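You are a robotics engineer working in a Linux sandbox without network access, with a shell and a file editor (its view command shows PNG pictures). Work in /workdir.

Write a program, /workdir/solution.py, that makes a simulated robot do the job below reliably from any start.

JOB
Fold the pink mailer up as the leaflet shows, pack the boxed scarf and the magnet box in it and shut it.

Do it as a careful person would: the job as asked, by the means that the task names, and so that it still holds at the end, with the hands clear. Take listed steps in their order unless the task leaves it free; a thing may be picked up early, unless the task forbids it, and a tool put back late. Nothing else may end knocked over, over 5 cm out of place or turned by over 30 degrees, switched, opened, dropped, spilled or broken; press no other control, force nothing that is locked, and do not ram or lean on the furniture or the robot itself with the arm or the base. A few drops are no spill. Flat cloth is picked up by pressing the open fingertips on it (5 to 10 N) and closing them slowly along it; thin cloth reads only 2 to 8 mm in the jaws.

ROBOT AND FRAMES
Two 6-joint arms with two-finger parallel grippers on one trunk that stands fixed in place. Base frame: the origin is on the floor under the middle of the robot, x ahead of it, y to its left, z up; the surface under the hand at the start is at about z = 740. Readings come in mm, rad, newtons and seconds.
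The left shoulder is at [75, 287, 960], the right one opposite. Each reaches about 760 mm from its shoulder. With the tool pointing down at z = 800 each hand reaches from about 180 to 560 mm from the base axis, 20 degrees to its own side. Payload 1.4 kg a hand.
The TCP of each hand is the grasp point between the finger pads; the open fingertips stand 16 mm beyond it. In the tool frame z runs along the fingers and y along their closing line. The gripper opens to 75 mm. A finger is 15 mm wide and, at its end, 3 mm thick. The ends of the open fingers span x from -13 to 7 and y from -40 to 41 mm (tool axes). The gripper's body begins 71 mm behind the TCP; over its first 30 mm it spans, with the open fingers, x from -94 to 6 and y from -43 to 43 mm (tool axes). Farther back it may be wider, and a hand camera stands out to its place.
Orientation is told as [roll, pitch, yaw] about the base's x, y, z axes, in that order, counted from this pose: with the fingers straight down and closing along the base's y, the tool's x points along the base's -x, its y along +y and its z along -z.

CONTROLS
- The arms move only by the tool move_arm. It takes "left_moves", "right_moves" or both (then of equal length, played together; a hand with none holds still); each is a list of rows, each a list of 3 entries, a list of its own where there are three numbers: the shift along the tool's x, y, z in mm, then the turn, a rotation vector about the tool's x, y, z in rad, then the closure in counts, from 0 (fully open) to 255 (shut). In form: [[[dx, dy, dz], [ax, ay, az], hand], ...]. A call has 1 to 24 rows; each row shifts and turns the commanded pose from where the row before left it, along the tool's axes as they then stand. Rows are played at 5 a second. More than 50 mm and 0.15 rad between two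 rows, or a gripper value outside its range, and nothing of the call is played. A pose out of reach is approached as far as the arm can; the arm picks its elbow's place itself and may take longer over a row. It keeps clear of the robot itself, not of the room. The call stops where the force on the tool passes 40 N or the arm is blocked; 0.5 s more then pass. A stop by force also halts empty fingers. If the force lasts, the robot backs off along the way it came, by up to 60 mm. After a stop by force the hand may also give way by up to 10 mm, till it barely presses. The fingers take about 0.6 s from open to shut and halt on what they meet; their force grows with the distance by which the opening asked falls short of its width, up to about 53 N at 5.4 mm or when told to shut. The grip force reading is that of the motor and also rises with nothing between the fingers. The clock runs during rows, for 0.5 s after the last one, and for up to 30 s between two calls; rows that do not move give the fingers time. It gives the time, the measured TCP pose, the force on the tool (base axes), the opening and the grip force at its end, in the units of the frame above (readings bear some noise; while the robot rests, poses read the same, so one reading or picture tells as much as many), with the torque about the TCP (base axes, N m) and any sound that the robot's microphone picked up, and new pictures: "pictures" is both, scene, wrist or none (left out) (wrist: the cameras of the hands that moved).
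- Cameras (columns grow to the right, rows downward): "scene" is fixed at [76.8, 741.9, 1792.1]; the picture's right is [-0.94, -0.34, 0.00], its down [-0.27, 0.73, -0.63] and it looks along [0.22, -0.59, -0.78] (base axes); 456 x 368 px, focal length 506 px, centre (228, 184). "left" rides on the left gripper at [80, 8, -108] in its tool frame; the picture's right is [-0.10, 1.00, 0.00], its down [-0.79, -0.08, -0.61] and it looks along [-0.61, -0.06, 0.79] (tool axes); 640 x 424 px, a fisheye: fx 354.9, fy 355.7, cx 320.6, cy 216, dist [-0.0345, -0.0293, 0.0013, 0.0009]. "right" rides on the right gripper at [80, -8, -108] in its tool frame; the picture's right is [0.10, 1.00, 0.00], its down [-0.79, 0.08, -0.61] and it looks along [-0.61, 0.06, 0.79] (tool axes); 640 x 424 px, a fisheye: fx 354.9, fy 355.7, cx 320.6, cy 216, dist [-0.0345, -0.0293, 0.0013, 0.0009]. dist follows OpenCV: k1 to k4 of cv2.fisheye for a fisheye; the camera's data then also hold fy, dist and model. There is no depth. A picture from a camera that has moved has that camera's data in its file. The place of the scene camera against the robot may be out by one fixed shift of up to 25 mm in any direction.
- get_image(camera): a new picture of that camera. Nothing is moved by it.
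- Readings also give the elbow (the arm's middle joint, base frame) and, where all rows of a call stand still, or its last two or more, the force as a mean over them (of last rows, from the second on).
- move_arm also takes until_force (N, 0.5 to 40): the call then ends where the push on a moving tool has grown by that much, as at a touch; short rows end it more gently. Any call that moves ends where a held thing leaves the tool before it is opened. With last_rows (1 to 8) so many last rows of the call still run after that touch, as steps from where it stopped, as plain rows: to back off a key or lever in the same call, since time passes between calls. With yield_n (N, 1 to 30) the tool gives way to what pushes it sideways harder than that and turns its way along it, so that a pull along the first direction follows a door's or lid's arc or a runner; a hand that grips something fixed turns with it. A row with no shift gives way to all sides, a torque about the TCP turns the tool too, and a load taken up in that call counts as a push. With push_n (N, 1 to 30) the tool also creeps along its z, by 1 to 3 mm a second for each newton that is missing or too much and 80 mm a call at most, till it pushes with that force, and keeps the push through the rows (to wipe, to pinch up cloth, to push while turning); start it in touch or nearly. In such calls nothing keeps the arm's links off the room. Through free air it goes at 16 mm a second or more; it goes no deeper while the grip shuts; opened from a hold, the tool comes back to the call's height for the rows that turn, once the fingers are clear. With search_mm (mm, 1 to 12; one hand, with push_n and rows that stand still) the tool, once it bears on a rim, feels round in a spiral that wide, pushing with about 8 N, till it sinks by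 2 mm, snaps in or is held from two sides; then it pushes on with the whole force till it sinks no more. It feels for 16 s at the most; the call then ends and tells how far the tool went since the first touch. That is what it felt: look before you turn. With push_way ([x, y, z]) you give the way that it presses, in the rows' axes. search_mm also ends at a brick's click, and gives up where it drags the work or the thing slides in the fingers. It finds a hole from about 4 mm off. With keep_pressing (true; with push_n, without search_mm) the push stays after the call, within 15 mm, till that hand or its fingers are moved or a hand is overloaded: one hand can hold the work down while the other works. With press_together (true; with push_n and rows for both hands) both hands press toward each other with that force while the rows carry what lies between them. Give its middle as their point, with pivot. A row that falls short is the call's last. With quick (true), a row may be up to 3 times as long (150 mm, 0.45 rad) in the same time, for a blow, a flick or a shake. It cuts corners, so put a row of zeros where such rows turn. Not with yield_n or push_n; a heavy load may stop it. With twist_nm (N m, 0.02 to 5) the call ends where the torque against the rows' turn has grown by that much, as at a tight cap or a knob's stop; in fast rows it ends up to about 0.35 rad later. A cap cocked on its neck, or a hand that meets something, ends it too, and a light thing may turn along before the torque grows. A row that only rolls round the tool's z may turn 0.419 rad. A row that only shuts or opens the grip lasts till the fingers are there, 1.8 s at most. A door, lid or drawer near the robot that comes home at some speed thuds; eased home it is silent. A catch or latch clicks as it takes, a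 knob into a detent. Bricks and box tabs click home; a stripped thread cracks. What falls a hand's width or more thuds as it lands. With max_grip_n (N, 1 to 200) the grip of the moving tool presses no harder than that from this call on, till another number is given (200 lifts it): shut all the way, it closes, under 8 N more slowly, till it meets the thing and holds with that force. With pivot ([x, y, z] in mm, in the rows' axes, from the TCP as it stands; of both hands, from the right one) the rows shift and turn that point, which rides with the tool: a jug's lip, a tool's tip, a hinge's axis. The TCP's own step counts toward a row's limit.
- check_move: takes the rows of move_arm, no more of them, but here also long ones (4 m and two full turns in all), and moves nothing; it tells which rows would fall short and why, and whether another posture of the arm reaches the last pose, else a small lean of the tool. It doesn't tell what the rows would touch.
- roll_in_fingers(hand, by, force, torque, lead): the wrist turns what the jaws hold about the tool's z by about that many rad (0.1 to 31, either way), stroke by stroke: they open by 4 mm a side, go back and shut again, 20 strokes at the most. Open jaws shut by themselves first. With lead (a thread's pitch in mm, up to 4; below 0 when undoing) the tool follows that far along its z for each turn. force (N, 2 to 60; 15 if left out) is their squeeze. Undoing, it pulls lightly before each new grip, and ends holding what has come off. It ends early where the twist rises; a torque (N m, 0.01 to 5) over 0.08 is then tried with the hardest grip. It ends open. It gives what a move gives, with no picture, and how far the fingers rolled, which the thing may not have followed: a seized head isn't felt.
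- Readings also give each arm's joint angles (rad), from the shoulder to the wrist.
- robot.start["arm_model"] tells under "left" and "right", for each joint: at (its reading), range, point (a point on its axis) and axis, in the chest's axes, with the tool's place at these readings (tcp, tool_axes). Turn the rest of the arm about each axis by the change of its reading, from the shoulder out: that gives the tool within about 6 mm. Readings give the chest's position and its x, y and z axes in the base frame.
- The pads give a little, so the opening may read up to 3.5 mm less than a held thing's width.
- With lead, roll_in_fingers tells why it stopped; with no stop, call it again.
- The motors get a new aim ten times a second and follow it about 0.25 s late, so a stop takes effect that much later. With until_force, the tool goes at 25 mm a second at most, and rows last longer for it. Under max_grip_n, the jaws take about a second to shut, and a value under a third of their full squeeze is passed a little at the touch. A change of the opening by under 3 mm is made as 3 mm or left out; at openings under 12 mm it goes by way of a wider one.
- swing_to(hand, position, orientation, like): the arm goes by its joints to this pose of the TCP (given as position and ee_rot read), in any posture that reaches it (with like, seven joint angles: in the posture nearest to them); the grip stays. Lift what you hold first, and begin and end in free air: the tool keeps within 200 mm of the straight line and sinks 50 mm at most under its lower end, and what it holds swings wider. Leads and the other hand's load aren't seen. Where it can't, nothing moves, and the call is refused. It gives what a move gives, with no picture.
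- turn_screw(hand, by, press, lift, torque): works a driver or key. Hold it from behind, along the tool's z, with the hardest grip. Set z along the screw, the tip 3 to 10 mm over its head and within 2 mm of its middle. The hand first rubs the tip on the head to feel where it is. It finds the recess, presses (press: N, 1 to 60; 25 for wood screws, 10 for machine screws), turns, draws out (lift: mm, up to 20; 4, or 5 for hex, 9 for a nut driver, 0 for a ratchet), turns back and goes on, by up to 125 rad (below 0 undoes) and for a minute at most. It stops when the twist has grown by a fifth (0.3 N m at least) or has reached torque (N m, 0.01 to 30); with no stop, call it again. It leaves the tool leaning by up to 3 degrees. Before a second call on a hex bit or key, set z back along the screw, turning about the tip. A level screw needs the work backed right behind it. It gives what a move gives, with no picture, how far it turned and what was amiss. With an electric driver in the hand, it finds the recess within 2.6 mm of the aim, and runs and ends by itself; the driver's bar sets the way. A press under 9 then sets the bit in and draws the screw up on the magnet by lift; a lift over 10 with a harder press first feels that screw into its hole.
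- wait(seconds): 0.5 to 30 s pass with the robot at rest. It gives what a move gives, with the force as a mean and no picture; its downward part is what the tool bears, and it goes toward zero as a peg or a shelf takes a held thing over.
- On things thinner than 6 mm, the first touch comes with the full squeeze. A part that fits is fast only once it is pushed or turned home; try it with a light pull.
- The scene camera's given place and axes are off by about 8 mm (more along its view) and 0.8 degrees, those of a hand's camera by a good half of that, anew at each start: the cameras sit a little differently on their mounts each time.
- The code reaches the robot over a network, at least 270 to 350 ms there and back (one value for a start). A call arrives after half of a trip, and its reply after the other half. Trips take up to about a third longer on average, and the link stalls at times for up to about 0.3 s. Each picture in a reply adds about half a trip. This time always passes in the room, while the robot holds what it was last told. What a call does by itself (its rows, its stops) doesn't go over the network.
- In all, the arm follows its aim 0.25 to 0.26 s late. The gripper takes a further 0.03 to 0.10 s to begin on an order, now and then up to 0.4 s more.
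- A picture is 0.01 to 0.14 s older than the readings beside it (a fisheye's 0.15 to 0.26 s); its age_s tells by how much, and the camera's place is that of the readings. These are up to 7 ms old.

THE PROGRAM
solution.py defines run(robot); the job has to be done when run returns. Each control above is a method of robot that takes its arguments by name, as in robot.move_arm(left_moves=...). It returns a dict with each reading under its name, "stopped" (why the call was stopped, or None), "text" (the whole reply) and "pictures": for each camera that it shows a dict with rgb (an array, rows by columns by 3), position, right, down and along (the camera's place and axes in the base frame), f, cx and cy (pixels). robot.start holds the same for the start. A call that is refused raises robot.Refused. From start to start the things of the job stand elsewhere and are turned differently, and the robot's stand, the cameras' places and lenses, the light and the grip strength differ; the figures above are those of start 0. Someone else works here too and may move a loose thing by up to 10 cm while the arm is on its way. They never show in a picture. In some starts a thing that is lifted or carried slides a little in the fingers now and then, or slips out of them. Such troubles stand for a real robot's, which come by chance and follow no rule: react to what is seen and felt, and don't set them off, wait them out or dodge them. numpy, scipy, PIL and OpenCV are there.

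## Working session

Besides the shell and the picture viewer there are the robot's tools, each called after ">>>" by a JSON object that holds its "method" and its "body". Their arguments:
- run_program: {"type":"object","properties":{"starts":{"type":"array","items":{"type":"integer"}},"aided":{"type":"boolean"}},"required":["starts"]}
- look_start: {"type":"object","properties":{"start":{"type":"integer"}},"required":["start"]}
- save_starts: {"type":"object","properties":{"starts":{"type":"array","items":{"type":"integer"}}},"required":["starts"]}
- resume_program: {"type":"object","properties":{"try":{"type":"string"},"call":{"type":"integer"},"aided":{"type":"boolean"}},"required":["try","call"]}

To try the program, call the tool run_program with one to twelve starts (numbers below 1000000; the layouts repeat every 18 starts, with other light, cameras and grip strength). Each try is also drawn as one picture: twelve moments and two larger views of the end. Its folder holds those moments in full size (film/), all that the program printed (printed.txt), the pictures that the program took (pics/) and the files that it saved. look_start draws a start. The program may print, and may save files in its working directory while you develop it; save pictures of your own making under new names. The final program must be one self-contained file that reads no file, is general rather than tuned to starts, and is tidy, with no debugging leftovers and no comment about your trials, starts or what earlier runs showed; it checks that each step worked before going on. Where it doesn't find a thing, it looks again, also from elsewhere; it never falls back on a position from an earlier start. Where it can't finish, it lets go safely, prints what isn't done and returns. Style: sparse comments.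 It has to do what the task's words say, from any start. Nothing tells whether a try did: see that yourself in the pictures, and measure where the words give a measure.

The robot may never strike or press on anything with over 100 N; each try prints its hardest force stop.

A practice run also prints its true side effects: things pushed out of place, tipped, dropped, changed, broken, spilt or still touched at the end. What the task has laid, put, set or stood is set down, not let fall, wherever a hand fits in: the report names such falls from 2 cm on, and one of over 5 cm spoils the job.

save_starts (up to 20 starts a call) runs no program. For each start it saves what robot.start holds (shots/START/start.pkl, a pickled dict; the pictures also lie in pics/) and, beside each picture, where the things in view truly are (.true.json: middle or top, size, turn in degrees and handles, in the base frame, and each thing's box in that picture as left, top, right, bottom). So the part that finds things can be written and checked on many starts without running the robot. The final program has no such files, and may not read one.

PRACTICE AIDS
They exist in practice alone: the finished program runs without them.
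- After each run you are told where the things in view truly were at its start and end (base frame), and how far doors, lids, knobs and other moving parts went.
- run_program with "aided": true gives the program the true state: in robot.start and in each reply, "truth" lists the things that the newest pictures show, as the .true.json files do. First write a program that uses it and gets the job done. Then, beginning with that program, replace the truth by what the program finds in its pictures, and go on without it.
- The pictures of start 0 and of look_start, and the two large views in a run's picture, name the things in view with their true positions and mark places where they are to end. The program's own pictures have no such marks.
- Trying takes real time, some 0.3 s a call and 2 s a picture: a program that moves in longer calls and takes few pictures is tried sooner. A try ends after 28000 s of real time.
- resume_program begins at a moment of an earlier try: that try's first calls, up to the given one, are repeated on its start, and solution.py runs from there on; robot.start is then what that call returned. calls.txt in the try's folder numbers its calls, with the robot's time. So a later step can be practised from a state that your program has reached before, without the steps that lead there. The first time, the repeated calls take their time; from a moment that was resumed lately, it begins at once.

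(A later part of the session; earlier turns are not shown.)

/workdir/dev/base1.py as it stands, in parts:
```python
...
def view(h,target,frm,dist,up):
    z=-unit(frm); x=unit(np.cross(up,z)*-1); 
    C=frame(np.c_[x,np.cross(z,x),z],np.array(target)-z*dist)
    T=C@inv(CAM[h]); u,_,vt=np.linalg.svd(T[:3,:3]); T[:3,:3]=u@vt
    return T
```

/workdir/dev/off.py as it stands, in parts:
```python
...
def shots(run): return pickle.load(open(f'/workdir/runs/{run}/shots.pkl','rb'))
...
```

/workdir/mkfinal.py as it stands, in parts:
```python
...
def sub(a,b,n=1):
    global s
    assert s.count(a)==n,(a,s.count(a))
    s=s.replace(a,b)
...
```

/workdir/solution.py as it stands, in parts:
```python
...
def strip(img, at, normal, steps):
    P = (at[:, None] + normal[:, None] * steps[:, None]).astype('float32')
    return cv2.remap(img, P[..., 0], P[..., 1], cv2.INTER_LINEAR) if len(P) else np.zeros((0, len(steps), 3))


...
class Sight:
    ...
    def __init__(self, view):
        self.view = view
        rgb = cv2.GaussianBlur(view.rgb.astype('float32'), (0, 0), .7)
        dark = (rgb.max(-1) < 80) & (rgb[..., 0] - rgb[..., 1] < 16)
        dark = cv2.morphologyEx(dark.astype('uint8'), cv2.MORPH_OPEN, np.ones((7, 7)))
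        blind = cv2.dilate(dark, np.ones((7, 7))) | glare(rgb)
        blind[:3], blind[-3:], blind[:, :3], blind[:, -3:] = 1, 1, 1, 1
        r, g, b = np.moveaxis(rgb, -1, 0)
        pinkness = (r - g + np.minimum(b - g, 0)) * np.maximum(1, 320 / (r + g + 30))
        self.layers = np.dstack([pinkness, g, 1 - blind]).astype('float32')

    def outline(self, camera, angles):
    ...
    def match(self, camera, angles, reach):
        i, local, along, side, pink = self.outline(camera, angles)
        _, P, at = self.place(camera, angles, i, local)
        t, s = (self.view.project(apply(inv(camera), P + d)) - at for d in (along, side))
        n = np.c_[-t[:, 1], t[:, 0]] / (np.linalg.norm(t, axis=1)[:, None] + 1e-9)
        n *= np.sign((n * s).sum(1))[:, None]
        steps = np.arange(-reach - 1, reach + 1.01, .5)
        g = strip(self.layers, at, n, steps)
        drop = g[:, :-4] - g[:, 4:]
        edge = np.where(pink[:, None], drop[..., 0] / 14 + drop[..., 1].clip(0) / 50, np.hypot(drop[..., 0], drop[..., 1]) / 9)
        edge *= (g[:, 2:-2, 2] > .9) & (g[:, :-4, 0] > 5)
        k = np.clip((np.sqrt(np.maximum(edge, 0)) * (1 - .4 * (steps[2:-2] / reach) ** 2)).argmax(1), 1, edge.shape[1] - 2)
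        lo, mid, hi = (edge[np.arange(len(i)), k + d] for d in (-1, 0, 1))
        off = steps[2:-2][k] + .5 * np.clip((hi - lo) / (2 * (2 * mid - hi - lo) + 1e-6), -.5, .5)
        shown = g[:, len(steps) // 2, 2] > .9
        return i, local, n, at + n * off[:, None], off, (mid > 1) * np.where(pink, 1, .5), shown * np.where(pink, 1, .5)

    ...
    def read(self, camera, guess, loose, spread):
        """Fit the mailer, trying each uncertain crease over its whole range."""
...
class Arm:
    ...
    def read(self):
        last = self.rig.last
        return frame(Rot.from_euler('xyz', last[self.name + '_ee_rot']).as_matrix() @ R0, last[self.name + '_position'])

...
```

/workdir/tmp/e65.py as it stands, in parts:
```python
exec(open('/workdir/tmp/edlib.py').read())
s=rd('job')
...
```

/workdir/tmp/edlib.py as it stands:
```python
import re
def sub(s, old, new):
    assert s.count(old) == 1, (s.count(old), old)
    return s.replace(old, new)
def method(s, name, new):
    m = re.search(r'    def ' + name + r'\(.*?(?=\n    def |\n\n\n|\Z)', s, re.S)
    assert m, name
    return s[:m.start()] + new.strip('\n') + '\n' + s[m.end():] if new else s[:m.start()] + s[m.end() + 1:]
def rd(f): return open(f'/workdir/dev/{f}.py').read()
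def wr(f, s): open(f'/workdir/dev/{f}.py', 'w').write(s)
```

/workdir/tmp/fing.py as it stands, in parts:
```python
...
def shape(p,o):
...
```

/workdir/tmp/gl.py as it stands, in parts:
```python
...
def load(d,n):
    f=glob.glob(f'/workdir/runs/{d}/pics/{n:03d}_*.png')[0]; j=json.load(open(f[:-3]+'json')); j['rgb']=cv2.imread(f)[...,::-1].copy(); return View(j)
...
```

```bash
cd /workdir; kill -- -$(cat /tmp/bash_jobs.1000/197b41c16b8a/pid); cat > tmp/e66.py <<'EOF'
exec(open('/workdir/tmp/edlib.py').read())
s=rd('eye')
s=sub(s,"""        self.layers = np.dstack([pinkness, g, 1 - blind]).astype('float32')
""","""        burnt = cv2.dilate(np.uint8(view.rgb.min(-1) > 249), np.ones((3, 3)))
        self.layers = np.dstack([pinkness, g, 1 - blind, np.maximum(pinkness, 10 * burnt)]).astype('float32')
""")
s=sub(s,"(g[:, :-4, 0] > 5)","(g[:, :-4, 3] > 5)")
s=sub(s,"np.zeros((0, len(steps), 3))","np.zeros((0, len(steps), img.shape[2]))")
wr('eye',s)
EOF
python tmp/e66.py; python mkfinal.py; timeout 60 python tmp/gl.py; cat > tmp/gl2.py <<'EOF'
import os,sys,pickle,glob,time; os.environ['OMP_NUM_THREADS']=os.environ['OPENBLAS_NUM_THREADS']='1'
import numpy as np,cv2; cv2.setNumThreads(0)
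A={};B={}; exec(open('/workdir/tmp/final_1.py').read(),A); exec(open('/workdir/solution.py').read(),B)
Z=[]
for f in sorted(glob.glob('/workdir/runs/04[348]_*/shots.pkl')):
    for z in pickle.load(open(f,'rb')):
        if 'prior' in z and z.get('fresh'):
            w=(np.asarray(z['pic']['rgb'])[::3,::3].min(-1)>249).mean()
            if w>.004: Z.append((f.split('/')[-2],w,z))
print(len(Z),flush=True); Z=[Z[i] for i in np.random.default_rng(0).permutation(len(Z))[:110]]
def one(k):
    d,w,z=Z[k]; out=[]
    for S in (A,B):
        v=S['View'](z['pic']); sp=np.array(list(z['spread'].values())); W=S['WANDER']; sp=np.minimum(np.hypot(sp,W),np.maximum(sp,4*W))
        f=S['perceive'](v,S['gripper_mask'](v,z['lens'],z['opening']),z['camera'],np.array(list(z['prior'].values()),float),max(z['drift'],5),sp)
        a=dict(zip(S['CREASES'],f['angles'])); out.append((f['hits'].sum()/max(f['shown'].sum(),1),max(abs(a[c]-t) for c,t in z['fresh'].items()),f['camera'][:3,3]))
    return d,z['n'],w,out
import multiprocessing as mp
with mp.get_context('fork').Pool(2) as P: R=P.map(one,range(len(Z)))
for i in (0,1): print('old new'.split()[i],'share mean %.3f'%np.mean([r[3][i][0] for r in R]),'below .55:',sum(r[3][i][0]<.55 for r in R),'err mean %.2f'%np.mean([r[3][i][1] for r in R]),'>6:',sum(r[3][i][1]>6 for r in R))
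for d,n,w,(a,b) in R:
    if abs(a[1]-b[1])>2.5 or np.linalg.norm(a[2]-b[2])>3: print(d,n,round(w,3),'%.2f %.0f | %.2f %.0f | cam %.1f'%(a[0],a[1],b[0],b[1],np.linalg.norm(a[2]-b[2])))
EOF
time timeout 200 python tmp/gl2.py
```

```text
unused: ['run']
lines 1793 longest 127
undefined: set()
unknown attributes: set()
30 162.0 219.0 122.7 [-3.   7.9  2.3] [ 0.2  0.5 -0.3]
60 163.5 213.5 116.4 [-2.6  7.8  2.3] [-0.1  0.6 -0.3]
74 249.5 391.0 152.4 [-2.2  5.5 -1.4] [-0.5 -0.3 -0.4]
77 292.0 445.5 172.7 [-0.3  4.6 -1.1] [-0.5  0.   0. ]
99 143.5 214.5 90.8 [-4.   7.7  2.4] [-0.3  0.5 -0.4]
109 148.0 239.5 86.8 [-9.6  7.4  0.8] [0.2 0.5 0.8]
458
old share mean 0.851 below .55: 2 err mean 8.58 >6: 67
new share mean 0.854 below .55: 2 err mean 8.60 >6: 66
044_start37 71 0.042 0.73 6 | 0.82 3 | cam 1.6
real	1m22.109s
user	1m58.577s
sys	0m3.134s
```

```bash
cd /workdir; cp solution.py tmp/final_2.py; rm -rf __pycache__; timeout 20 python -c "import ast;ast.parse(open('solution.py').read());print('ok')"; wc -l solution.py; diff <(cat tmp/final_1.py) solution.py | head -150; ps aux --sort=-%cpu | head -5
```

```text
ok
1793 solution.py
232c232
<     return cv2.remap(img, P[..., 0], P[..., 1], cv2.INTER_LINEAR) if len(P) else np.zeros((0, len(steps), 3))
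---
>     return cv2.remap(img, P[..., 0], P[..., 1], cv2.INTER_LINEAR) if len(P) else np.zeros((0, len(steps), img.shape[2]))
252c252,253
<         self.layers = np.dstack([pinkness, g, 1 - blind]).astype('float32')
---
>         burnt = cv2.dilate(np.uint8(view.rgb.min(-1) > 249), np.ones((3, 3)))
>         self.layers = np.dstack([pinkness, g, 1 - blind, np.maximum(pinkness, 10 * burnt)]).astype('float32')
295c296
<         edge *= (g[:, 2:-2, 2] > .9) & (g[:, :-4, 0] > 5)
---
>         edge *= (g[:, 2:-2, 2] > .9) & (g[:, :-4, 3] > 5)
904,906c905,908
< # angles of the lid and its tuck flap
< AIMING, TUCKING = [(36, 92), (36, 117), (48, 116)], [(58, 115), (69, 106)]
< LOWER = [(2, -25, 83), (-18, -10, 80), (-32, 0, 70)]
---
> # angles of the lid and its tuck flap, the near finger's distance from their crease and the far one's from the lid
> AIMING = [(21, 107, 38, 8), (36, 117, 39, 0), (47, 118, 40, 0)]
> TUCKING = [(58, 115, 38, 0), (69, 106, 27, 0)]
> LOWER = [(-2, -25, 81), (-18, -10, 79), (-32, 0, 70)]
1634a1637,1639
> 
>         def bend(A, B, still):
>             arm.go(*[at(*k) for k in np.linspace(A, B, len(span(A[1], B[1], 6)))], still=still)
1636c1641
<             if 38 < self.angles['tuck'] < 66:
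---
>             if 44 < self.angles['tuck'] < 69:
1642c1647
<             last = 95 if first < 50 else 5
---
>             farthest = (-28, 109) if first < 58 else (-14, 12)
1645,1648c1650,1652
<             arm.go(*[at(np.interp(abs(t - first), (20, abs(last - first)), (lid, -14)), t) for t in span(first, last, 6)],
<                    still=2)
<             arm.go(*[at(-14 * abs(t - 50) / 45, t) for t in span(last, 50, 6)], still=1)
<             T = at(0, 50)
---
>             bend((lid, first), farthest, 6)
>             bend(farthest, (-2, 57), 1)
>             T = at(-2, 57)
1651c1655
<             arm.expect(tuck=(48, 12), lid=(-3, 7))
---
>             arm.expect(tuck=(57, 12), lid=(-8, 7))
1669,1674c1673,1677
<         """The near finger folds the tuck flap in above the front wall while the far one brings the lid down."""
<         def fork(lid, tuck, off):
<             """The pose and the opening that put one fingertip on the flap and the other on the lid."""
<             P = apply(flap('tuck', 89, lid, tuck), (np.interp(lid, (15, 36, 56, 69), (33, 41, 40, 27)), -32, -1.5))
<             L = flap('lid', 89, 0, lid)
<             opening = np.clip((apply(inv(L), P)[2] + 1.5) / -(L[:3, 2] @ forked(P, 0)[:3, 1]), 30, 72)
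---
>         """The near finger folds the tuck flap in above the front wall, then the far one brings the lid down."""
>         def fork(lid, tuck, out, spare, off):
>             """The pose and the opening that put one fingertip on the flap and the other behind the lid."""
>             P, L = apply(flap('tuck', 89, lid, tuck), (out, -32, -1.5)), flap('lid', 89, 0, lid)
>             opening = np.clip((apply(inv(L), P)[2] + 1.5) / -(L[:3, 2] @ forked(P, 0)[:3, 1]) + spare, 30, 72)
1681c1684
<                 if B[0] > 30:
---
>                 if B[0] > 20:
1683c1686
<         T, opening = fork(self.angles['lid'], self.angles['tuck'], 25 * UP)
---
>         T, opening = fork(self.angles['lid'], self.angles['tuck'] - 15, 38, 20, 22 * UP)
1686c1689
<         lid, first, off = self.angles['lid'], self.angles['tuck'], np.zeros(3)
---
>         start, off = (self.angles['lid'], self.angles['tuck'] - 15, 38, 20), np.zeros(3)
1688,1689c1691,1692
<         arm.settle(fork(lid, first, 7 * UP)[0], 1)
<         bring((lid, first), *[(lid + 14, max(first, 76))] * int(lid < 18), AIMING[0])
---
>         arm.settle(fork(*start, off)[0], 1)
>         bring(start, (start[0] + 4, 90, 37, 20), *AIMING[:2])
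1691,1692c1694,1695
<             bring(*AIMING)
<             arm.expect(lid=(53, 7), tuck=(114, 10))
---
>             bring(*AIMING[1:])
>             arm.expect(lid=(52, 7), tuck=(116, 10))
1694c1697
<             self.look(arm.other, *lid_at((43, 126), (30, 128), (46, 100), (64, 90), (-3, 70)), margin=5)
---
>             self.look(arm.other, *lid_at((43, 126), (30, 128), (46, 100), (66, 84), (-3, 70)), margin=5)
1696c1699
<             if lid < 15:
---
>             if lid < 15 or (lid > 60 and tuck < 95):
1699c1702
<                 off = off + UP * np.clip(lid - 52, -8, 0)
---
>                 off = off + UP * np.clip(lid - 54, -8, 0)
1702c1705
<             bring(AIMING[-1], AIMING[0])
---
>             bring(*AIMING[:0:-1])
1733c1736
<                 arm.go(forked((2, 70, 140), 32), forked((2, -25, 115), 32), opening=64)
---
>                 arm.go(forked((-2, 70, 140), 32), forked((-2, -25, 115), 32), opening=64)
USER       PID %CPU %MEM    VSZ   RSS TTY      STAT START   TIME COMMAND
root     14074  0.6  0.0      0     0 ?        I    06:48   3:15 [kdamond.0]
root         1  0.4  0.4  69656 16700 ?        S<Ll Dec26   6:02 /process_api --firecracker-init --addr 0.0.0.0:2024 --max-ws-buffer-size 32768 --block-local-connections --log-vsock-port 5002 --control-vsock-port 5001 --listen-vsock-port 2024 --tcp-readiness-only --auth-required
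root        15  0.0  0.0      0     0 ?        I    Dec26   0:16 [rcu_preempt]
```

>>> {"method": "run_program", "body": {"starts": [1027,1028,1029,1030,1031,1032,1033,1034,1036,1040]}}

```text
start 1027: the program ran to its end; ended at 1267 s after 593 calls; force stops 0; side effects: none; picture: runs/050_start1027/film.png
truly, at the start (base frame, mm): pink mailer middle [431.0, 20.0, 741.0], turned -90.0 degrees; boxed scarf middle [508.0, 365.0, 749.0], turned -76.0 degrees; pink mailer inside top [435.0, 20.0, 743.0], turned -90.0 degrees; magnet box middle [501.0, -305.0, 748.0], turned -91.0 degrees; pink mailer right inner wall middle [431.0, -166.0, 741.0], turned to 0.0 degrees (shut 90.0, open 0.0); pink mailer left inner wall middle [431.0, 206.0, 741.0], turned to 0.0 degrees (shut 90.0, open 0.0); pink mailer right wall top middle [431.0, -133.0, 741.0], turned to 0.0 degrees (shut 90.0, open 0.0); pink mailer left wall top middle [431.0, 173.0, 741.0], turned to 0.0 degrees (shut 90.0, open 0.0); pink mailer left front ear middle [348.0, 129.0, 741.0], turned to -0.0 degrees (shut 90.0, open 0.0)
truly, at the end (base frame, mm): pink mailer right wall top middle [402.0, -65.0, 802.0], turned to 93.6 degrees (shut 90.0, open 0.0); pink mailer left wall top middle [391.0, 105.0, 803.0], turned to 80.7 degrees (shut 90.0, open 0.0); pink mailer right outer wall middle [402.0, -68.0, 772.0], turned to 89.6 degrees (shut 90.0, open 0.0); pink mailer left outer wall middle [391.0, 108.0, 772.0], turned to 89.6 degrees (shut 90.0, open 0.0); pink mailer right inner wall middle [402.0, -61.0, 772.0], turned to 85.7 degrees (shut 90.0, open 0.0); pink mailer right lid wing middle [402.0, -56.0, 778.0], turned to 92.7 degrees (shut 90.0, open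 0.0); pink mailer left inner wall middle [391.0, 101.0, 774.0], turned to 98.6 degrees (shut 90.0, open 0.0); pink mailer lid middle [397.0, 20.0, 800.0], turned to 91.3 degrees (shut 90.0, open 0.0); pink mailer front wall middle [342.0, 16.0, 772.0], turned to 89.3 degrees (shut 90.0, open 0.0); pink mailer tuck flap middle [345.0, 17.0, 771.0], turned to 88.2 degrees (shut 90.0, open 0.0); pink mailer back wall middle [450.0, 23.0, 772.0], turned to 91.0 degrees (shut 90.0, open 0.0)
truly, parts that move: pink mailer right inner wall turns from 90 (shut) to 0 (open) degrees: 0 at the start, -0.9 to 110.5 on the way, 85.7 at the end; pink mailer left inner wall turns from 90 (shut) to 0 (open) degrees: 0 at the start, -1.6 to 111.3 on the way, 98.6 at the end; pink mailer right wall top turns from 90 (shut) to 0 (open) degrees: 0 at the start, -0.1 to 98.8 on the way, 93.6 at the end; pink mailer left wall top turns from 90 (shut) to 0 (open) degrees: 0 at the start, -0.8 to 98.5 on the way, 80.7 at the end; pink mailer left front ear turns from 90 (shut) to 0 (open) degrees: -0 at the start, -45 to 160.4 on the way, 89.5 at the end; pink mailer right outer wall turns from 90 (shut) to 0 (open) degrees: -0 at the start, -0 to 90.5 on the way, 89.6 at the end; pink mailer left outer wall turns from 90 (shut) to 0 (open) degrees: -0 at the start, -0 to 90.4 on the way, 89.6 at the end; pink mailer right front ear turns from 90 (shut) to 0 (open) degrees: -0 at the start, -34.9 to 172 on the way, 89.9 at the end
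The mailer is folded, packed and shut.

start 1028: the program ran to its end; ended at 1136 s after 529 calls; force stops 2, the hardest at 40 N; side effects: none; picture: runs/050_start1028/film.png
truly, at the start (base frame, mm): pink mailer middle [381.0, -30.0, 741.0], turned -90.0 degrees; boxed scarf middle [441.0, 331.0, 749.0], turned -101.0 degrees; pink mailer inside top [385.0, -30.0, 743.0], turned -90.0 degrees; magnet box middle [411.0, -353.0, 748.0], turned -110.0 degrees; pink mailer right front ear middle [298.0, -139.0, 741.0], turned to -0.0 degrees (shut 90.0, open 0.0); pink mailer left front ear middle [298.0, 79.0, 741.0], turned to -0.0 degrees (shut 90.0, open 0.0); pink mailer right outer wall middle [381.0, -149.0, 741.0], turned to -0.0 degrees (shut 90.0, open 0.0); pink mailer right wall top middle [381.0, -183.0, 741.0], turned to 0.0 degrees (shut 90.0, open 0.0); pink mailer front wall middle [297.0, -30.0, 741.0], turned to 0.0 degrees (shut 90.0, open 0.0); pink mailer left outer wall middle [381.0, 89.0, 741.0], turned to -0.0 degrees (shut 90.0, open 0.0); pink mailer right inner wall middle [381.0, -216.0, 741.0], turned to 0.0 degrees (shut 90.0, open 0.0); pink mailer left wall top middle [381.0, 123.0, 741.0], turned to 0.0 degrees (shut 90.0, open 0.0); pink mailer left inner wall middle [381.0, 156.0, 741.0], turned to 0.0 degrees (shut 90.0, open 0.0); pink mailer right back ear middle [464.0, -139.0, 741.0], turned to 0.0 degrees (shut 90.0, open 0.0); pink mailer back wall middle [466.0, -30.0, 741.0], turned to -0.0 degrees (shut 90.0, open 0.0); pink mailer left back ear middle [464.0, 79.0, 741.0], turned to 0.0 degrees (shut 90.0, open 0.0)
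truly, at the end (base frame, mm): pink mailer middle [409.0, -9.0, 741.0], turned -92.0 degrees; boxed scarf middle [414.0, -7.0, 752.0], turned -92.0 degrees; pink mailer inside top [413.0, -9.0, 743.0], turned -92.0 degrees; magnet box middle [413.0, -8.0, 769.0], turned -93.0 degrees; pink mailer left wall top middle [412.0, 76.0, 802.0], turned to 91.3 degrees (shut 90.0, open 0.0); pink mailer right wall top middle [407.0, -94.0, 803.0], turned to 84.4 degrees (shut 90.0, open 0.0); pink mailer left outer wall middle [412.0, 80.0, 772.0], turned to 89.6 degrees (shut 90.0, open 0.0); pink mailer left inner wall middle [412.0, 73.0, 772.0], turned to 88.0 degrees (shut 90.0, open 0.0); pink mailer left lid wing middle [413.0, 67.0, 778.0], turned to 94.3 degrees (shut 90.0, open 0.0); pink mailer right outer wall middle [407.0, -97.0, 772.0], turned to 89.6 degrees (shut 90.0, open 0.0); pink mailer right inner wall middle [407.0, -90.0, 773.0], turned to 94.9 degrees (shut 90.0, open 0.0); pink mailer right lid wing middle [408.0, -84.0, 778.0], turned to 93.7 degrees (shut 90.0, open 0.0); pink mailer lid middle [410.0, -9.0, 800.0], turned to 91.4 degrees (shut 90.0, open 0.0); pink mailer front wall middle [355.0, -7.0, 772.0], turned to 89.3 degrees (shut 90.0, open 0.0); pink mailer tuck flap middle [358.0, -7.0, 771.0], turned to 88.2 degrees (shut 90.0, open 0.0); pink mailer back wall middle [463.0, -10.0, 772.0], turned to 91.0 degrees (shut 90.0, open 0.0)
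truly, parts that move: pink mailer right front ear turns from 90 (shut) to 0 (open) degrees: -0 at the start, -41.2 to 167.2 on the way, 89.5 at the end; pink mailer left front ear turns from 90 (shut) to 0 (open) degrees: -0 at the start, -34.5 to 160.4 on the way, 89.8 at the end; pink mailer right outer wall turns from 90 (shut) to 0 (open) degrees: -0 at the start, -0 to 90.4 on the way, 89.6 at the end; pink mailer right wall top turns from 90 (shut) to 0 (open) degrees: 0 at the start, 0 to 98.6 on the way, 84.4 at the end; pink mailer front wall turns from 90 (shut) to 0 (open) degrees: 0 at the start, 0 to 150.1 on the way, 89.3 at the end; pink mailer left outer wall turns from 90 (shut) to 0 (open) degrees: -0 at the start, -1.7 to 90.4 on the way, 89.6 at the end; pink mailer right inner wall turns from 90 (shut) to 0 (open) degrees: 0 at the start, -1.2 to 110.8 on the way, 94.9 at the end; pink mailer left wall top turns from 90 (shut) to 0 (open) degrees: 0 at the start, -0.1 to 98.5 on the way, 91.3 at the end
The mailer is folded, packed and shut.

start 1029: the program ran to its end; ended at 1742 s after 817 calls; force stops 1, the hardest at 40 N; side effects: none; picture: runs/050_start1029/film.png
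truly, at the start (base frame, mm): pink mailer middle [431.0, 20.0, 741.0], turned -90.0 degrees; boxed scarf middle [454.0, 356.0, 749.0], turned -77.0 degrees; pink mailer inside top [435.0, 20.0, 743.0], turned -90.0 degrees; magnet box middle [462.0, -308.0, 748.0], turned -95.0 degrees; pink mailer left front ear middle [348.0, 129.0, 741.0], turned to -0.0 degrees (shut 90.0, open 0.0); pink mailer right front ear middle [348.0, -89.0, 741.0], turned to -0.0 degrees (shut 90.0, open 0.0); pink mailer front wall middle [347.0, 20.0, 741.0], turned to 0.0 degrees (shut 90.0, open 0.0); pink mailer left outer wall middle [431.0, 139.0, 741.0], turned to -0.0 degrees (shut 90.0, open 0.0); pink mailer left wall top middle [431.0, 173.0, 741.0], turned to 0.0 degrees (shut 90.0, open 0.0); pink mailer left inner wall middle [431.0, 206.0, 741.0], turned to 0.0 degrees (shut 90.0, open 0.0); pink mailer right outer wall middle [431.0, -99.0, 741.0], turned to -0.0 degrees (shut 90.0, open 0.0); pink mailer right wall top middle [431.0, -133.0, 741.0], turned to 0.0 degrees (shut 90.0, open 0.0); pink mailer right inner wall middle [431.0, -166.0, 741.0], turned to 0.0 degrees (shut 90.0, open 0.0); pink mailer left back ear middle [514.0, 129.0, 741.0], turned to 0.0 degrees (shut 90.0, open 0.0); pink mailer back wall middle [516.0, 20.0, 741.0], turned to -0.0 degrees (shut 90.0, open 0.0); pink mailer right back ear middle [514.0, -88.0, 741.0], turned to 0.0 degrees (shut 90.0, open 0.0)
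truly, at the end (base frame, mm): pink mailer left wall top middle [412.0, 85.0, 803.0], turned to 86.9 degrees (shut 90.0, open 0.0); pink mailer right wall top middle [413.0, -85.0, 802.0], turned to 93.5 degrees (shut 90.0, open 0.0); pink mailer left outer wall middle [412.0, 88.0, 772.0], turned to 89.6 degrees (shut 90.0, open 0.0); pink mailer right outer wall middle [413.0, -89.0, 772.0], turned to 89.6 degrees (shut 90.0, open 0.0); pink mailer left inner wall middle [412.0, 81.0, 773.0], turned to 92.4 degrees (shut 90.0, open 0.0); pink mailer left lid wing middle [414.0, 75.0, 778.0], turned to 95.0 degrees (shut 90.0, open 0.0); pink mailer right inner wall middle [413.0, -82.0, 772.0], turned to 85.8 degrees (shut 90.0, open 0.0); pink mailer right lid wing middle [414.0, -73.0, 778.0], turned to 101.0 degrees (shut 90.0, open 0.0); pink mailer lid middle [413.0, 0.0, 800.0], turned to 91.4 degrees (shut 90.0, open 0.0); pink mailer front wall middle [358.0, 0.0, 772.0], turned to 89.4 degrees (shut 90.0, open 0.0); pink mailer tuck flap middle [361.0, 0.0, 771.0], turned to 88.1 degrees (shut 90.0, open 0.0); pink mailer back wall middle [466.0, 0.0, 772.0], turned to 91.0 degrees (shut 90.0, open 0.0)
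truly, parts that move: pink mailer left front ear turns from 90 (shut) to 0 (open) degrees: -0 at the start, -45.7 to 162.6 on the way, 89.5 at the end; pink mailer right front ear turns from 90 (shut) to 0 (open) degrees: -0 at the start, -36.3 to 158.2 on the way, 89.5 at the end; pink mailer front wall turns from 90 (shut) to 0 (open) degrees: 0 at the start, 0 to 151.2 on the way, 89.4 at the end; pink mailer left outer wall turns from 90 (shut) to 0 (open) degrees: -0 at the start, -0 to 90.5 on the way, 89.6 at the end; pink mailer left wall top turns from 90 (shut) to 0 (open) degrees: 0 at the start, -0.1 to 98.6 on the way, 86.9 at the end; pink mailer left inner wall turns from 90 (shut) to 0 (open) degrees: 0 at the start, -0.9 to 106.9 on the way, 92.4 at the end; pink mailer right outer wall turns from 90 (shut) to 0 (open) degrees: -0 at the start, -1.6 to 91 on the way, 89.6 at the end; pink mailer right wall top turns from 90 (shut) to 0 (open) degrees: 0 at the start, -0.1 to 105.7 on the way, 93.5 at the end
Trying to roll up the other side: the ears would not stay folded in
Trying to roll up the other side: the ears would not stay folded in
The mailer is folded, packed and shut.

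start 1030: the program ran to its end; ended at 1143 s after 546 calls; force stops 0; side effects: none; picture: runs/050_start1030/film.png
truly, at the start (base frame, mm): pink mailer middle [331.0, -80.0, 741.0], turned -90.0 degrees; boxed scarf middle [388.0, 288.0, 749.0], turned -112.0 degrees; pink mailer inside top [335.0, -80.0, 743.0], turned -90.0 degrees; magnet box middle [392.0, -403.0, 748.0], turned -87.0 degrees; pink mailer left front ear middle [248.0, 29.0, 741.0], turned to -0.0 degrees (shut 90.0, open 0.0); pink mailer right front ear middle [248.0, -189.0, 741.0], turned to -0.0 degrees (shut 90.0, open 0.0); pink mailer left outer wall middle [331.0, 39.0, 741.0], turned to -0.0 degrees (shut 90.0, open 0.0); pink mailer left wall top middle [331.0, 73.0, 741.0], turned to 0.0 degrees (shut 90.0, open 0.0); pink mailer right outer wall middle [331.0, -199.0, 741.0], turned to -0.0 degrees (shut 90.0, open 0.0); pink mailer left inner wall middle [331.0, 106.0, 741.0], turned to 0.0 degrees (shut 90.0, open 0.0); pink mailer right wall top middle [331.0, -233.0, 741.0], turned to 0.0 degrees (shut 90.0, open 0.0); pink mailer front wall middle [247.0, -80.0, 741.0], turned to 0.0 degrees (shut 90.0, open 0.0); pink mailer right inner wall middle [331.0, -266.0, 741.0], turned to 0.0 degrees (shut 90.0, open 0.0); pink mailer right back ear middle [414.0, -189.0, 741.0], turned to 0.0 degrees (shut 90.0, open 0.0); pink mailer left back ear middle [414.0, 29.0, 741.0], turned to 0.0 degrees (shut 90.0, open 0.0); pink mailer back wall middle [416.0, -80.0, 741.0], turned to -0.0 degrees (shut 90.0, open 0.0)
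truly, at the end (base frame, mm): pink mailer middle [407.0, -11.0, 741.0], turned -93.0 degrees; boxed scarf middle [415.0, -9.0, 752.0], turned -92.0 degrees; pink mailer inside top [411.0, -11.0, 743.0], turned -93.0 degrees; magnet box middle [408.0, -10.0, 769.0], turned -93.0 degrees; pink mailer left wall top middle [411.0, 75.0, 802.0], turned to 92.3 degrees (shut 90.0, open 0.0); pink mailer left outer wall middle [411.0, 78.0, 772.0], turned to 89.6 degrees (shut 90.0, open 0.0); pink mailer right wall top middle [402.0, -96.0, 803.0], turned to 88.3 degrees (shut 90.0, open 0.0); pink mailer left inner wall middle [411.0, 71.0, 772.0], turned to 87.1 degrees (shut 90.0, open 0.0); pink mailer left lid wing middle [412.0, 66.0, 778.0], turned to 90.6 degrees (shut 90.0, open 0.0); pink mailer right outer wall middle [402.0, -99.0, 772.0], turned to 89.5 degrees (shut 90.0, open 0.0); pink mailer right inner wall middle [403.0, -92.0, 773.0], turned to 91.1 degrees (shut 90.0, open 0.0); pink mailer right lid wing middle [404.0, -85.0, 778.0], turned to 95.6 degrees (shut 90.0, open 0.0); pink mailer lid middle [407.0, -11.0, 800.0], turned to 91.4 degrees (shut 90.0, open 0.0); pink mailer front wall middle [352.0, -8.0, 772.0], turned to 89.4 degrees (shut 90.0, open 0.0); pink mailer tuck flap middle [355.0, -8.0, 771.0], turned to 88.2 degrees (shut 90.0, open 0.0); pink mailer back wall middle [460.0, -13.0, 772.0], turned to 91.0 degrees (shut 90.0, open 0.0)
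truly, parts that move: pink mailer left front ear turns from 90 (shut) to 0 (open) degrees: -0 at the start, -34.4 to 155.5 on the way, 89.6 at the end; pink mailer right front ear turns from 90 (shut) to 0 (open) degrees: -0 at the start, -39.9 to 163.3 on the way, 89.5 at the end; pink mailer left outer wall turns from 90 (shut) to 0 (open) degrees: -0 at the start, -0.1 to 90.4 on the way, 89.6 at the end; pink mailer left wall top turns from 90 (shut) to 0 (open) degrees: 0 at the start, -0.1 to 99.1 on the way, 92.3 at the end; pink mailer right outer wall turns from 90 (shut) to 0 (open) degrees: -0 at the start, -0 to 90.4 on the way, 89.5 at the end; pink mailer left inner wall turns from 90 (shut) to 0 (open) degrees: 0 at the start, -0.8 to 111 on the way, 87.1 at the end; pink mailer right wall top turns from 90 (shut) to 0 (open) degrees: 0 at the start, 0 to 98.5 on the way, 88.3 at the end; pink mailer front wall turns from 90 (shut) to 0 (open) degrees: 0 at the start, 0 to 149.7 on the way, 89.4 at the end
The mailer is folded, packed and shut.

start 1031: the program ran to its end; ended at 1200 s after 585 calls; force stops 0; side effects: none; picture: runs/050_start1031/film.png
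truly, at the start (base frame, mm): pink mailer middle [431.0, -30.0, 741.0], turned -90.0 degrees; boxed scarf middle [502.0, 302.0, 749.0], turned -113.0 degrees; pink mailer inside top [435.0, -30.0, 743.0], turned -90.0 degrees; magnet box middle [461.0, -352.0, 748.0], turned -89.0 degrees; pink mailer right inner wall middle [431.0, -216.0, 741.0], turned to 0.0 degrees (shut 90.0, open 0.0); pink mailer left inner wall middle [431.0, 156.0, 741.0], turned to 0.0 degrees (shut 90.0, open 0.0); pink mailer right wall top middle [431.0, -183.0, 741.0], turned to 0.0 degrees (shut 90.0, open 0.0); pink mailer right front ear middle [348.0, -139.0, 741.0], turned to -0.0 degrees (shut 90.0, open 0.0); pink mailer left wall top middle [431.0, 123.0, 741.0], turned to 0.0 degrees (shut 90.0, open 0.0)
truly, at the end (base frame, mm): boxed scarf middle [405.0, 0.0, 752.0], turned -91.0 degrees; pink mailer inside top [403.0, 1.0, 743.0], turned -90.0 degrees; magnet box middle [406.0, 2.0, 769.0], turned -90.0 degrees; pink mailer left wall top middle [399.0, 86.0, 802.0], turned to 92.9 degrees (shut 90.0, open 0.0); pink mailer right wall top middle [400.0, -85.0, 803.0], turned to 81.8 degrees (shut 90.0, open 0.0); pink mailer left outer wall middle [399.0, 89.0, 772.0], turned to 89.6 degrees (shut 90.0, open 0.0); pink mailer right outer wall middle [400.0, -88.0, 772.0], turned to 89.6 degrees (shut 90.0, open 0.0); pink mailer left inner wall middle [399.0, 82.0, 772.0], turned to 86.5 degrees (shut 90.0, open 0.0); pink mailer left lid wing middle [400.0, 75.0, 778.0], turned to 95.8 degrees (shut 90.0, open 0.0); pink mailer right inner wall middle [400.0, -81.0, 773.0], turned to 97.4 degrees (shut 90.0, open 0.0); pink mailer right lid wing middle [401.0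, -74.0, 778.0], turned to 95.4 degrees (shut 90.0, open 0.0); pink mailer lid middle [400.0, 1.0, 800.0], turned to 91.4 degrees (shut 90.0, open 0.0); pink mailer front wall middle [345.0, 0.0, 772.0], turned to 89.3 degrees (shut 90.0, open 0.0); pink mailer tuck flap middle [348.0, 0.0, 771.0], turned to 88.2 degrees (shut 90.0, open 0.0); pink mailer back wall middle [453.0, 1.0, 772.0], turned to 91.0 degrees (shut 90.0, open 0.0)
truly, parts that move: pink mailer right inner wall turns from 90 (shut) to 0 (open) degrees: 0 at the start, -1.6 to 111.7 on the way, 97.4 at the end; pink mailer left inner wall turns from 90 (shut) to 0 (open) degrees: 0 at the start, -0.8 to 110.1 on the way, 86.5 at the end; pink mailer right wall top turns from 90 (shut) to 0 (open) degrees: 0 at the start, 0 to 98.7 on the way, 81.8 at the end; pink mailer right front ear turns from 90 (shut) to 0 (open) degrees: -0 at the start, -43.7 to 159.2 on the way, 89.5 at the end; pink mailer left wall top turns from 90 (shut) to 0 (open) degrees: 0 at the start, -0.1 to 99 on the way, 92.9 at the end; pink mailer right outer wall turns from 90 (shut) to 0 (open) degrees: -0 at the start, -0 to 90.4 on the way, 89.6 at the end; pink mailer left outer wall turns from 90 (shut) to 0 (open) degrees: -0 at the start, -0.3 to 90.4 on the way, 89.6 at the end; pink mailer left front ear turns from 90 (shut) to 0 (open) degrees: -0 at the start, -34.4 to 161.8 on the way, 89.5 at the end
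The mailer is folded, packed and shut.

start 1032: the program ran to its end; ended at 1195 s after 579 calls; force stops 0; side effects: none; picture: runs/050_start1032/film.png
truly, at the start (base frame, mm): pink mailer middle [381.0, 19.0, 741.0], turned -90.0 degrees; boxed scarf middle [438.0, 378.0, 749.0], turned -111.0 degrees; pink mailer inside top [385.0, 19.0, 743.0], turned -90.0 degrees; magnet box middle [432.0, -300.0, 748.0], turned -95.0 degrees; pink mailer left front ear middle [299.0, 129.0, 741.0], turned to -0.0 degrees (shut 90.0, open 0.0); pink mailer right front ear middle [298.0, -89.0, 741.0], turned to -0.0 degrees (shut 90.0, open 0.0); pink mailer left outer wall middle [382.0, 138.0, 741.0], turned to -0.0 degrees (shut 90.0, open 0.0); pink mailer left wall top middle [382.0, 172.0, 741.0], turned to 0.0 degrees (shut 90.0, open 0.0); pink mailer left inner wall middle [383.0, 205.0, 741.0], turned to 0.0 degrees (shut 90.0, open 0.0); pink mailer front wall middle [297.0, 20.0, 741.0], turned to 0.0 degrees (shut 90.0, open 0.0); pink mailer right outer wall middle [381.0, -100.0, 741.0], turned to -0.0 degrees (shut 90.0, open 0.0); pink mailer right wall top middle [380.0, -134.0, 741.0], turned to 0.0 degrees (shut 90.0, open 0.0); pink mailer right inner wall middle [380.0, -167.0, 741.0], turned to 0.0 degrees (shut 90.0, open 0.0); pink mailer left back ear middle [465.0, 127.0, 741.0], turned to 0.0 degrees (shut 90.0, open 0.0); pink mailer right back ear middle [464.0, -90.0, 741.0], turned to 0.0 degrees (shut 90.0, open 0.0); pink mailer back wall middle [466.0, 19.0, 741.0], turned to -0.0 degrees (shut 90.0, open 0.0)
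truly, at the end (base frame, mm): pink mailer right wall top middle [402.0, -77.0, 803.0], turned to 84.8 degrees (shut 90.0, open 0.0); pink mailer left wall top middle [402.0, 94.0, 803.0], turned to 80.8 degrees (shut 90.0, open 0.0); pink mailer right outer wall middle [402.0, -80.0, 772.0], turned to 89.6 degrees (shut 90.0, open 0.0); pink mailer right inner wall middle [402.0, -73.0, 773.0], turned to 94.5 degrees (shut 90.0, open 0.0); pink mailer left outer wall middle [402.0, 97.0, 772.0], turned to 89.6 degrees (shut 90.0, open 0.0); pink mailer left inner wall middle [402.0, 90.0, 774.0], turned to 98.4 degrees (shut 90.0, open 0.0); pink mailer lid middle [402.0, 9.0, 800.0], turned to 91.4 degrees (shut 90.0, open 0.0); pink mailer front wall middle [348.0, 8.0, 772.0], turned to 89.3 degrees (shut 90.0, open 0.0); pink mailer tuck flap middle [351.0, 8.0, 771.0], turned to 88.2 degrees (shut 90.0, open 0.0)
truly, parts that move: pink mailer left front ear turns from 90 (shut) to 0 (open) degrees: -0 at the start, -43.3 to 157.1 on the way, 89.5 at the end; pink mailer right front ear turns from 90 (shut) to 0 (open) degrees: -0 at the start, -34.2 to 164 on the way, 89.9 at the end; pink mailer left outer wall turns from 90 (shut) to 0 (open) degrees: -0 at the start, -0 to 90.4 on the way, 89.6 at the end; pink mailer left wall top turns from 90 (shut) to 0 (open) degrees: 0 at the start, -0.2 to 98.2 on the way, 80.8 at the end; pink mailer left inner wall turns from 90 (shut) to 0 (open) degrees: 0 at the start, -1.6 to 110.6 on the way, 98.4 at the end; pink mailer front wall turns from 90 (shut) to 0 (open) degrees: 0 at the start, 0 to 150.6 on the way, 89.3 at the end; pink mailer right outer wall turns from 90 (shut) to 0 (open) degrees: -0 at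 the start, -0 to 90.4 on the way, 89.6 at the end; pink mailer right wall top turns from 90 (shut) to 0 (open) degrees: 0 at the start, -0.1 to 98.9 on the way, 84.8 at the end
The mailer is folded, packed and shut.

start 1033: the program ran to its end; ended at 1750 s after 755 calls; force stops 7, the hardest at 63 N; side effects: none; picture: runs/050_start1033/film.png
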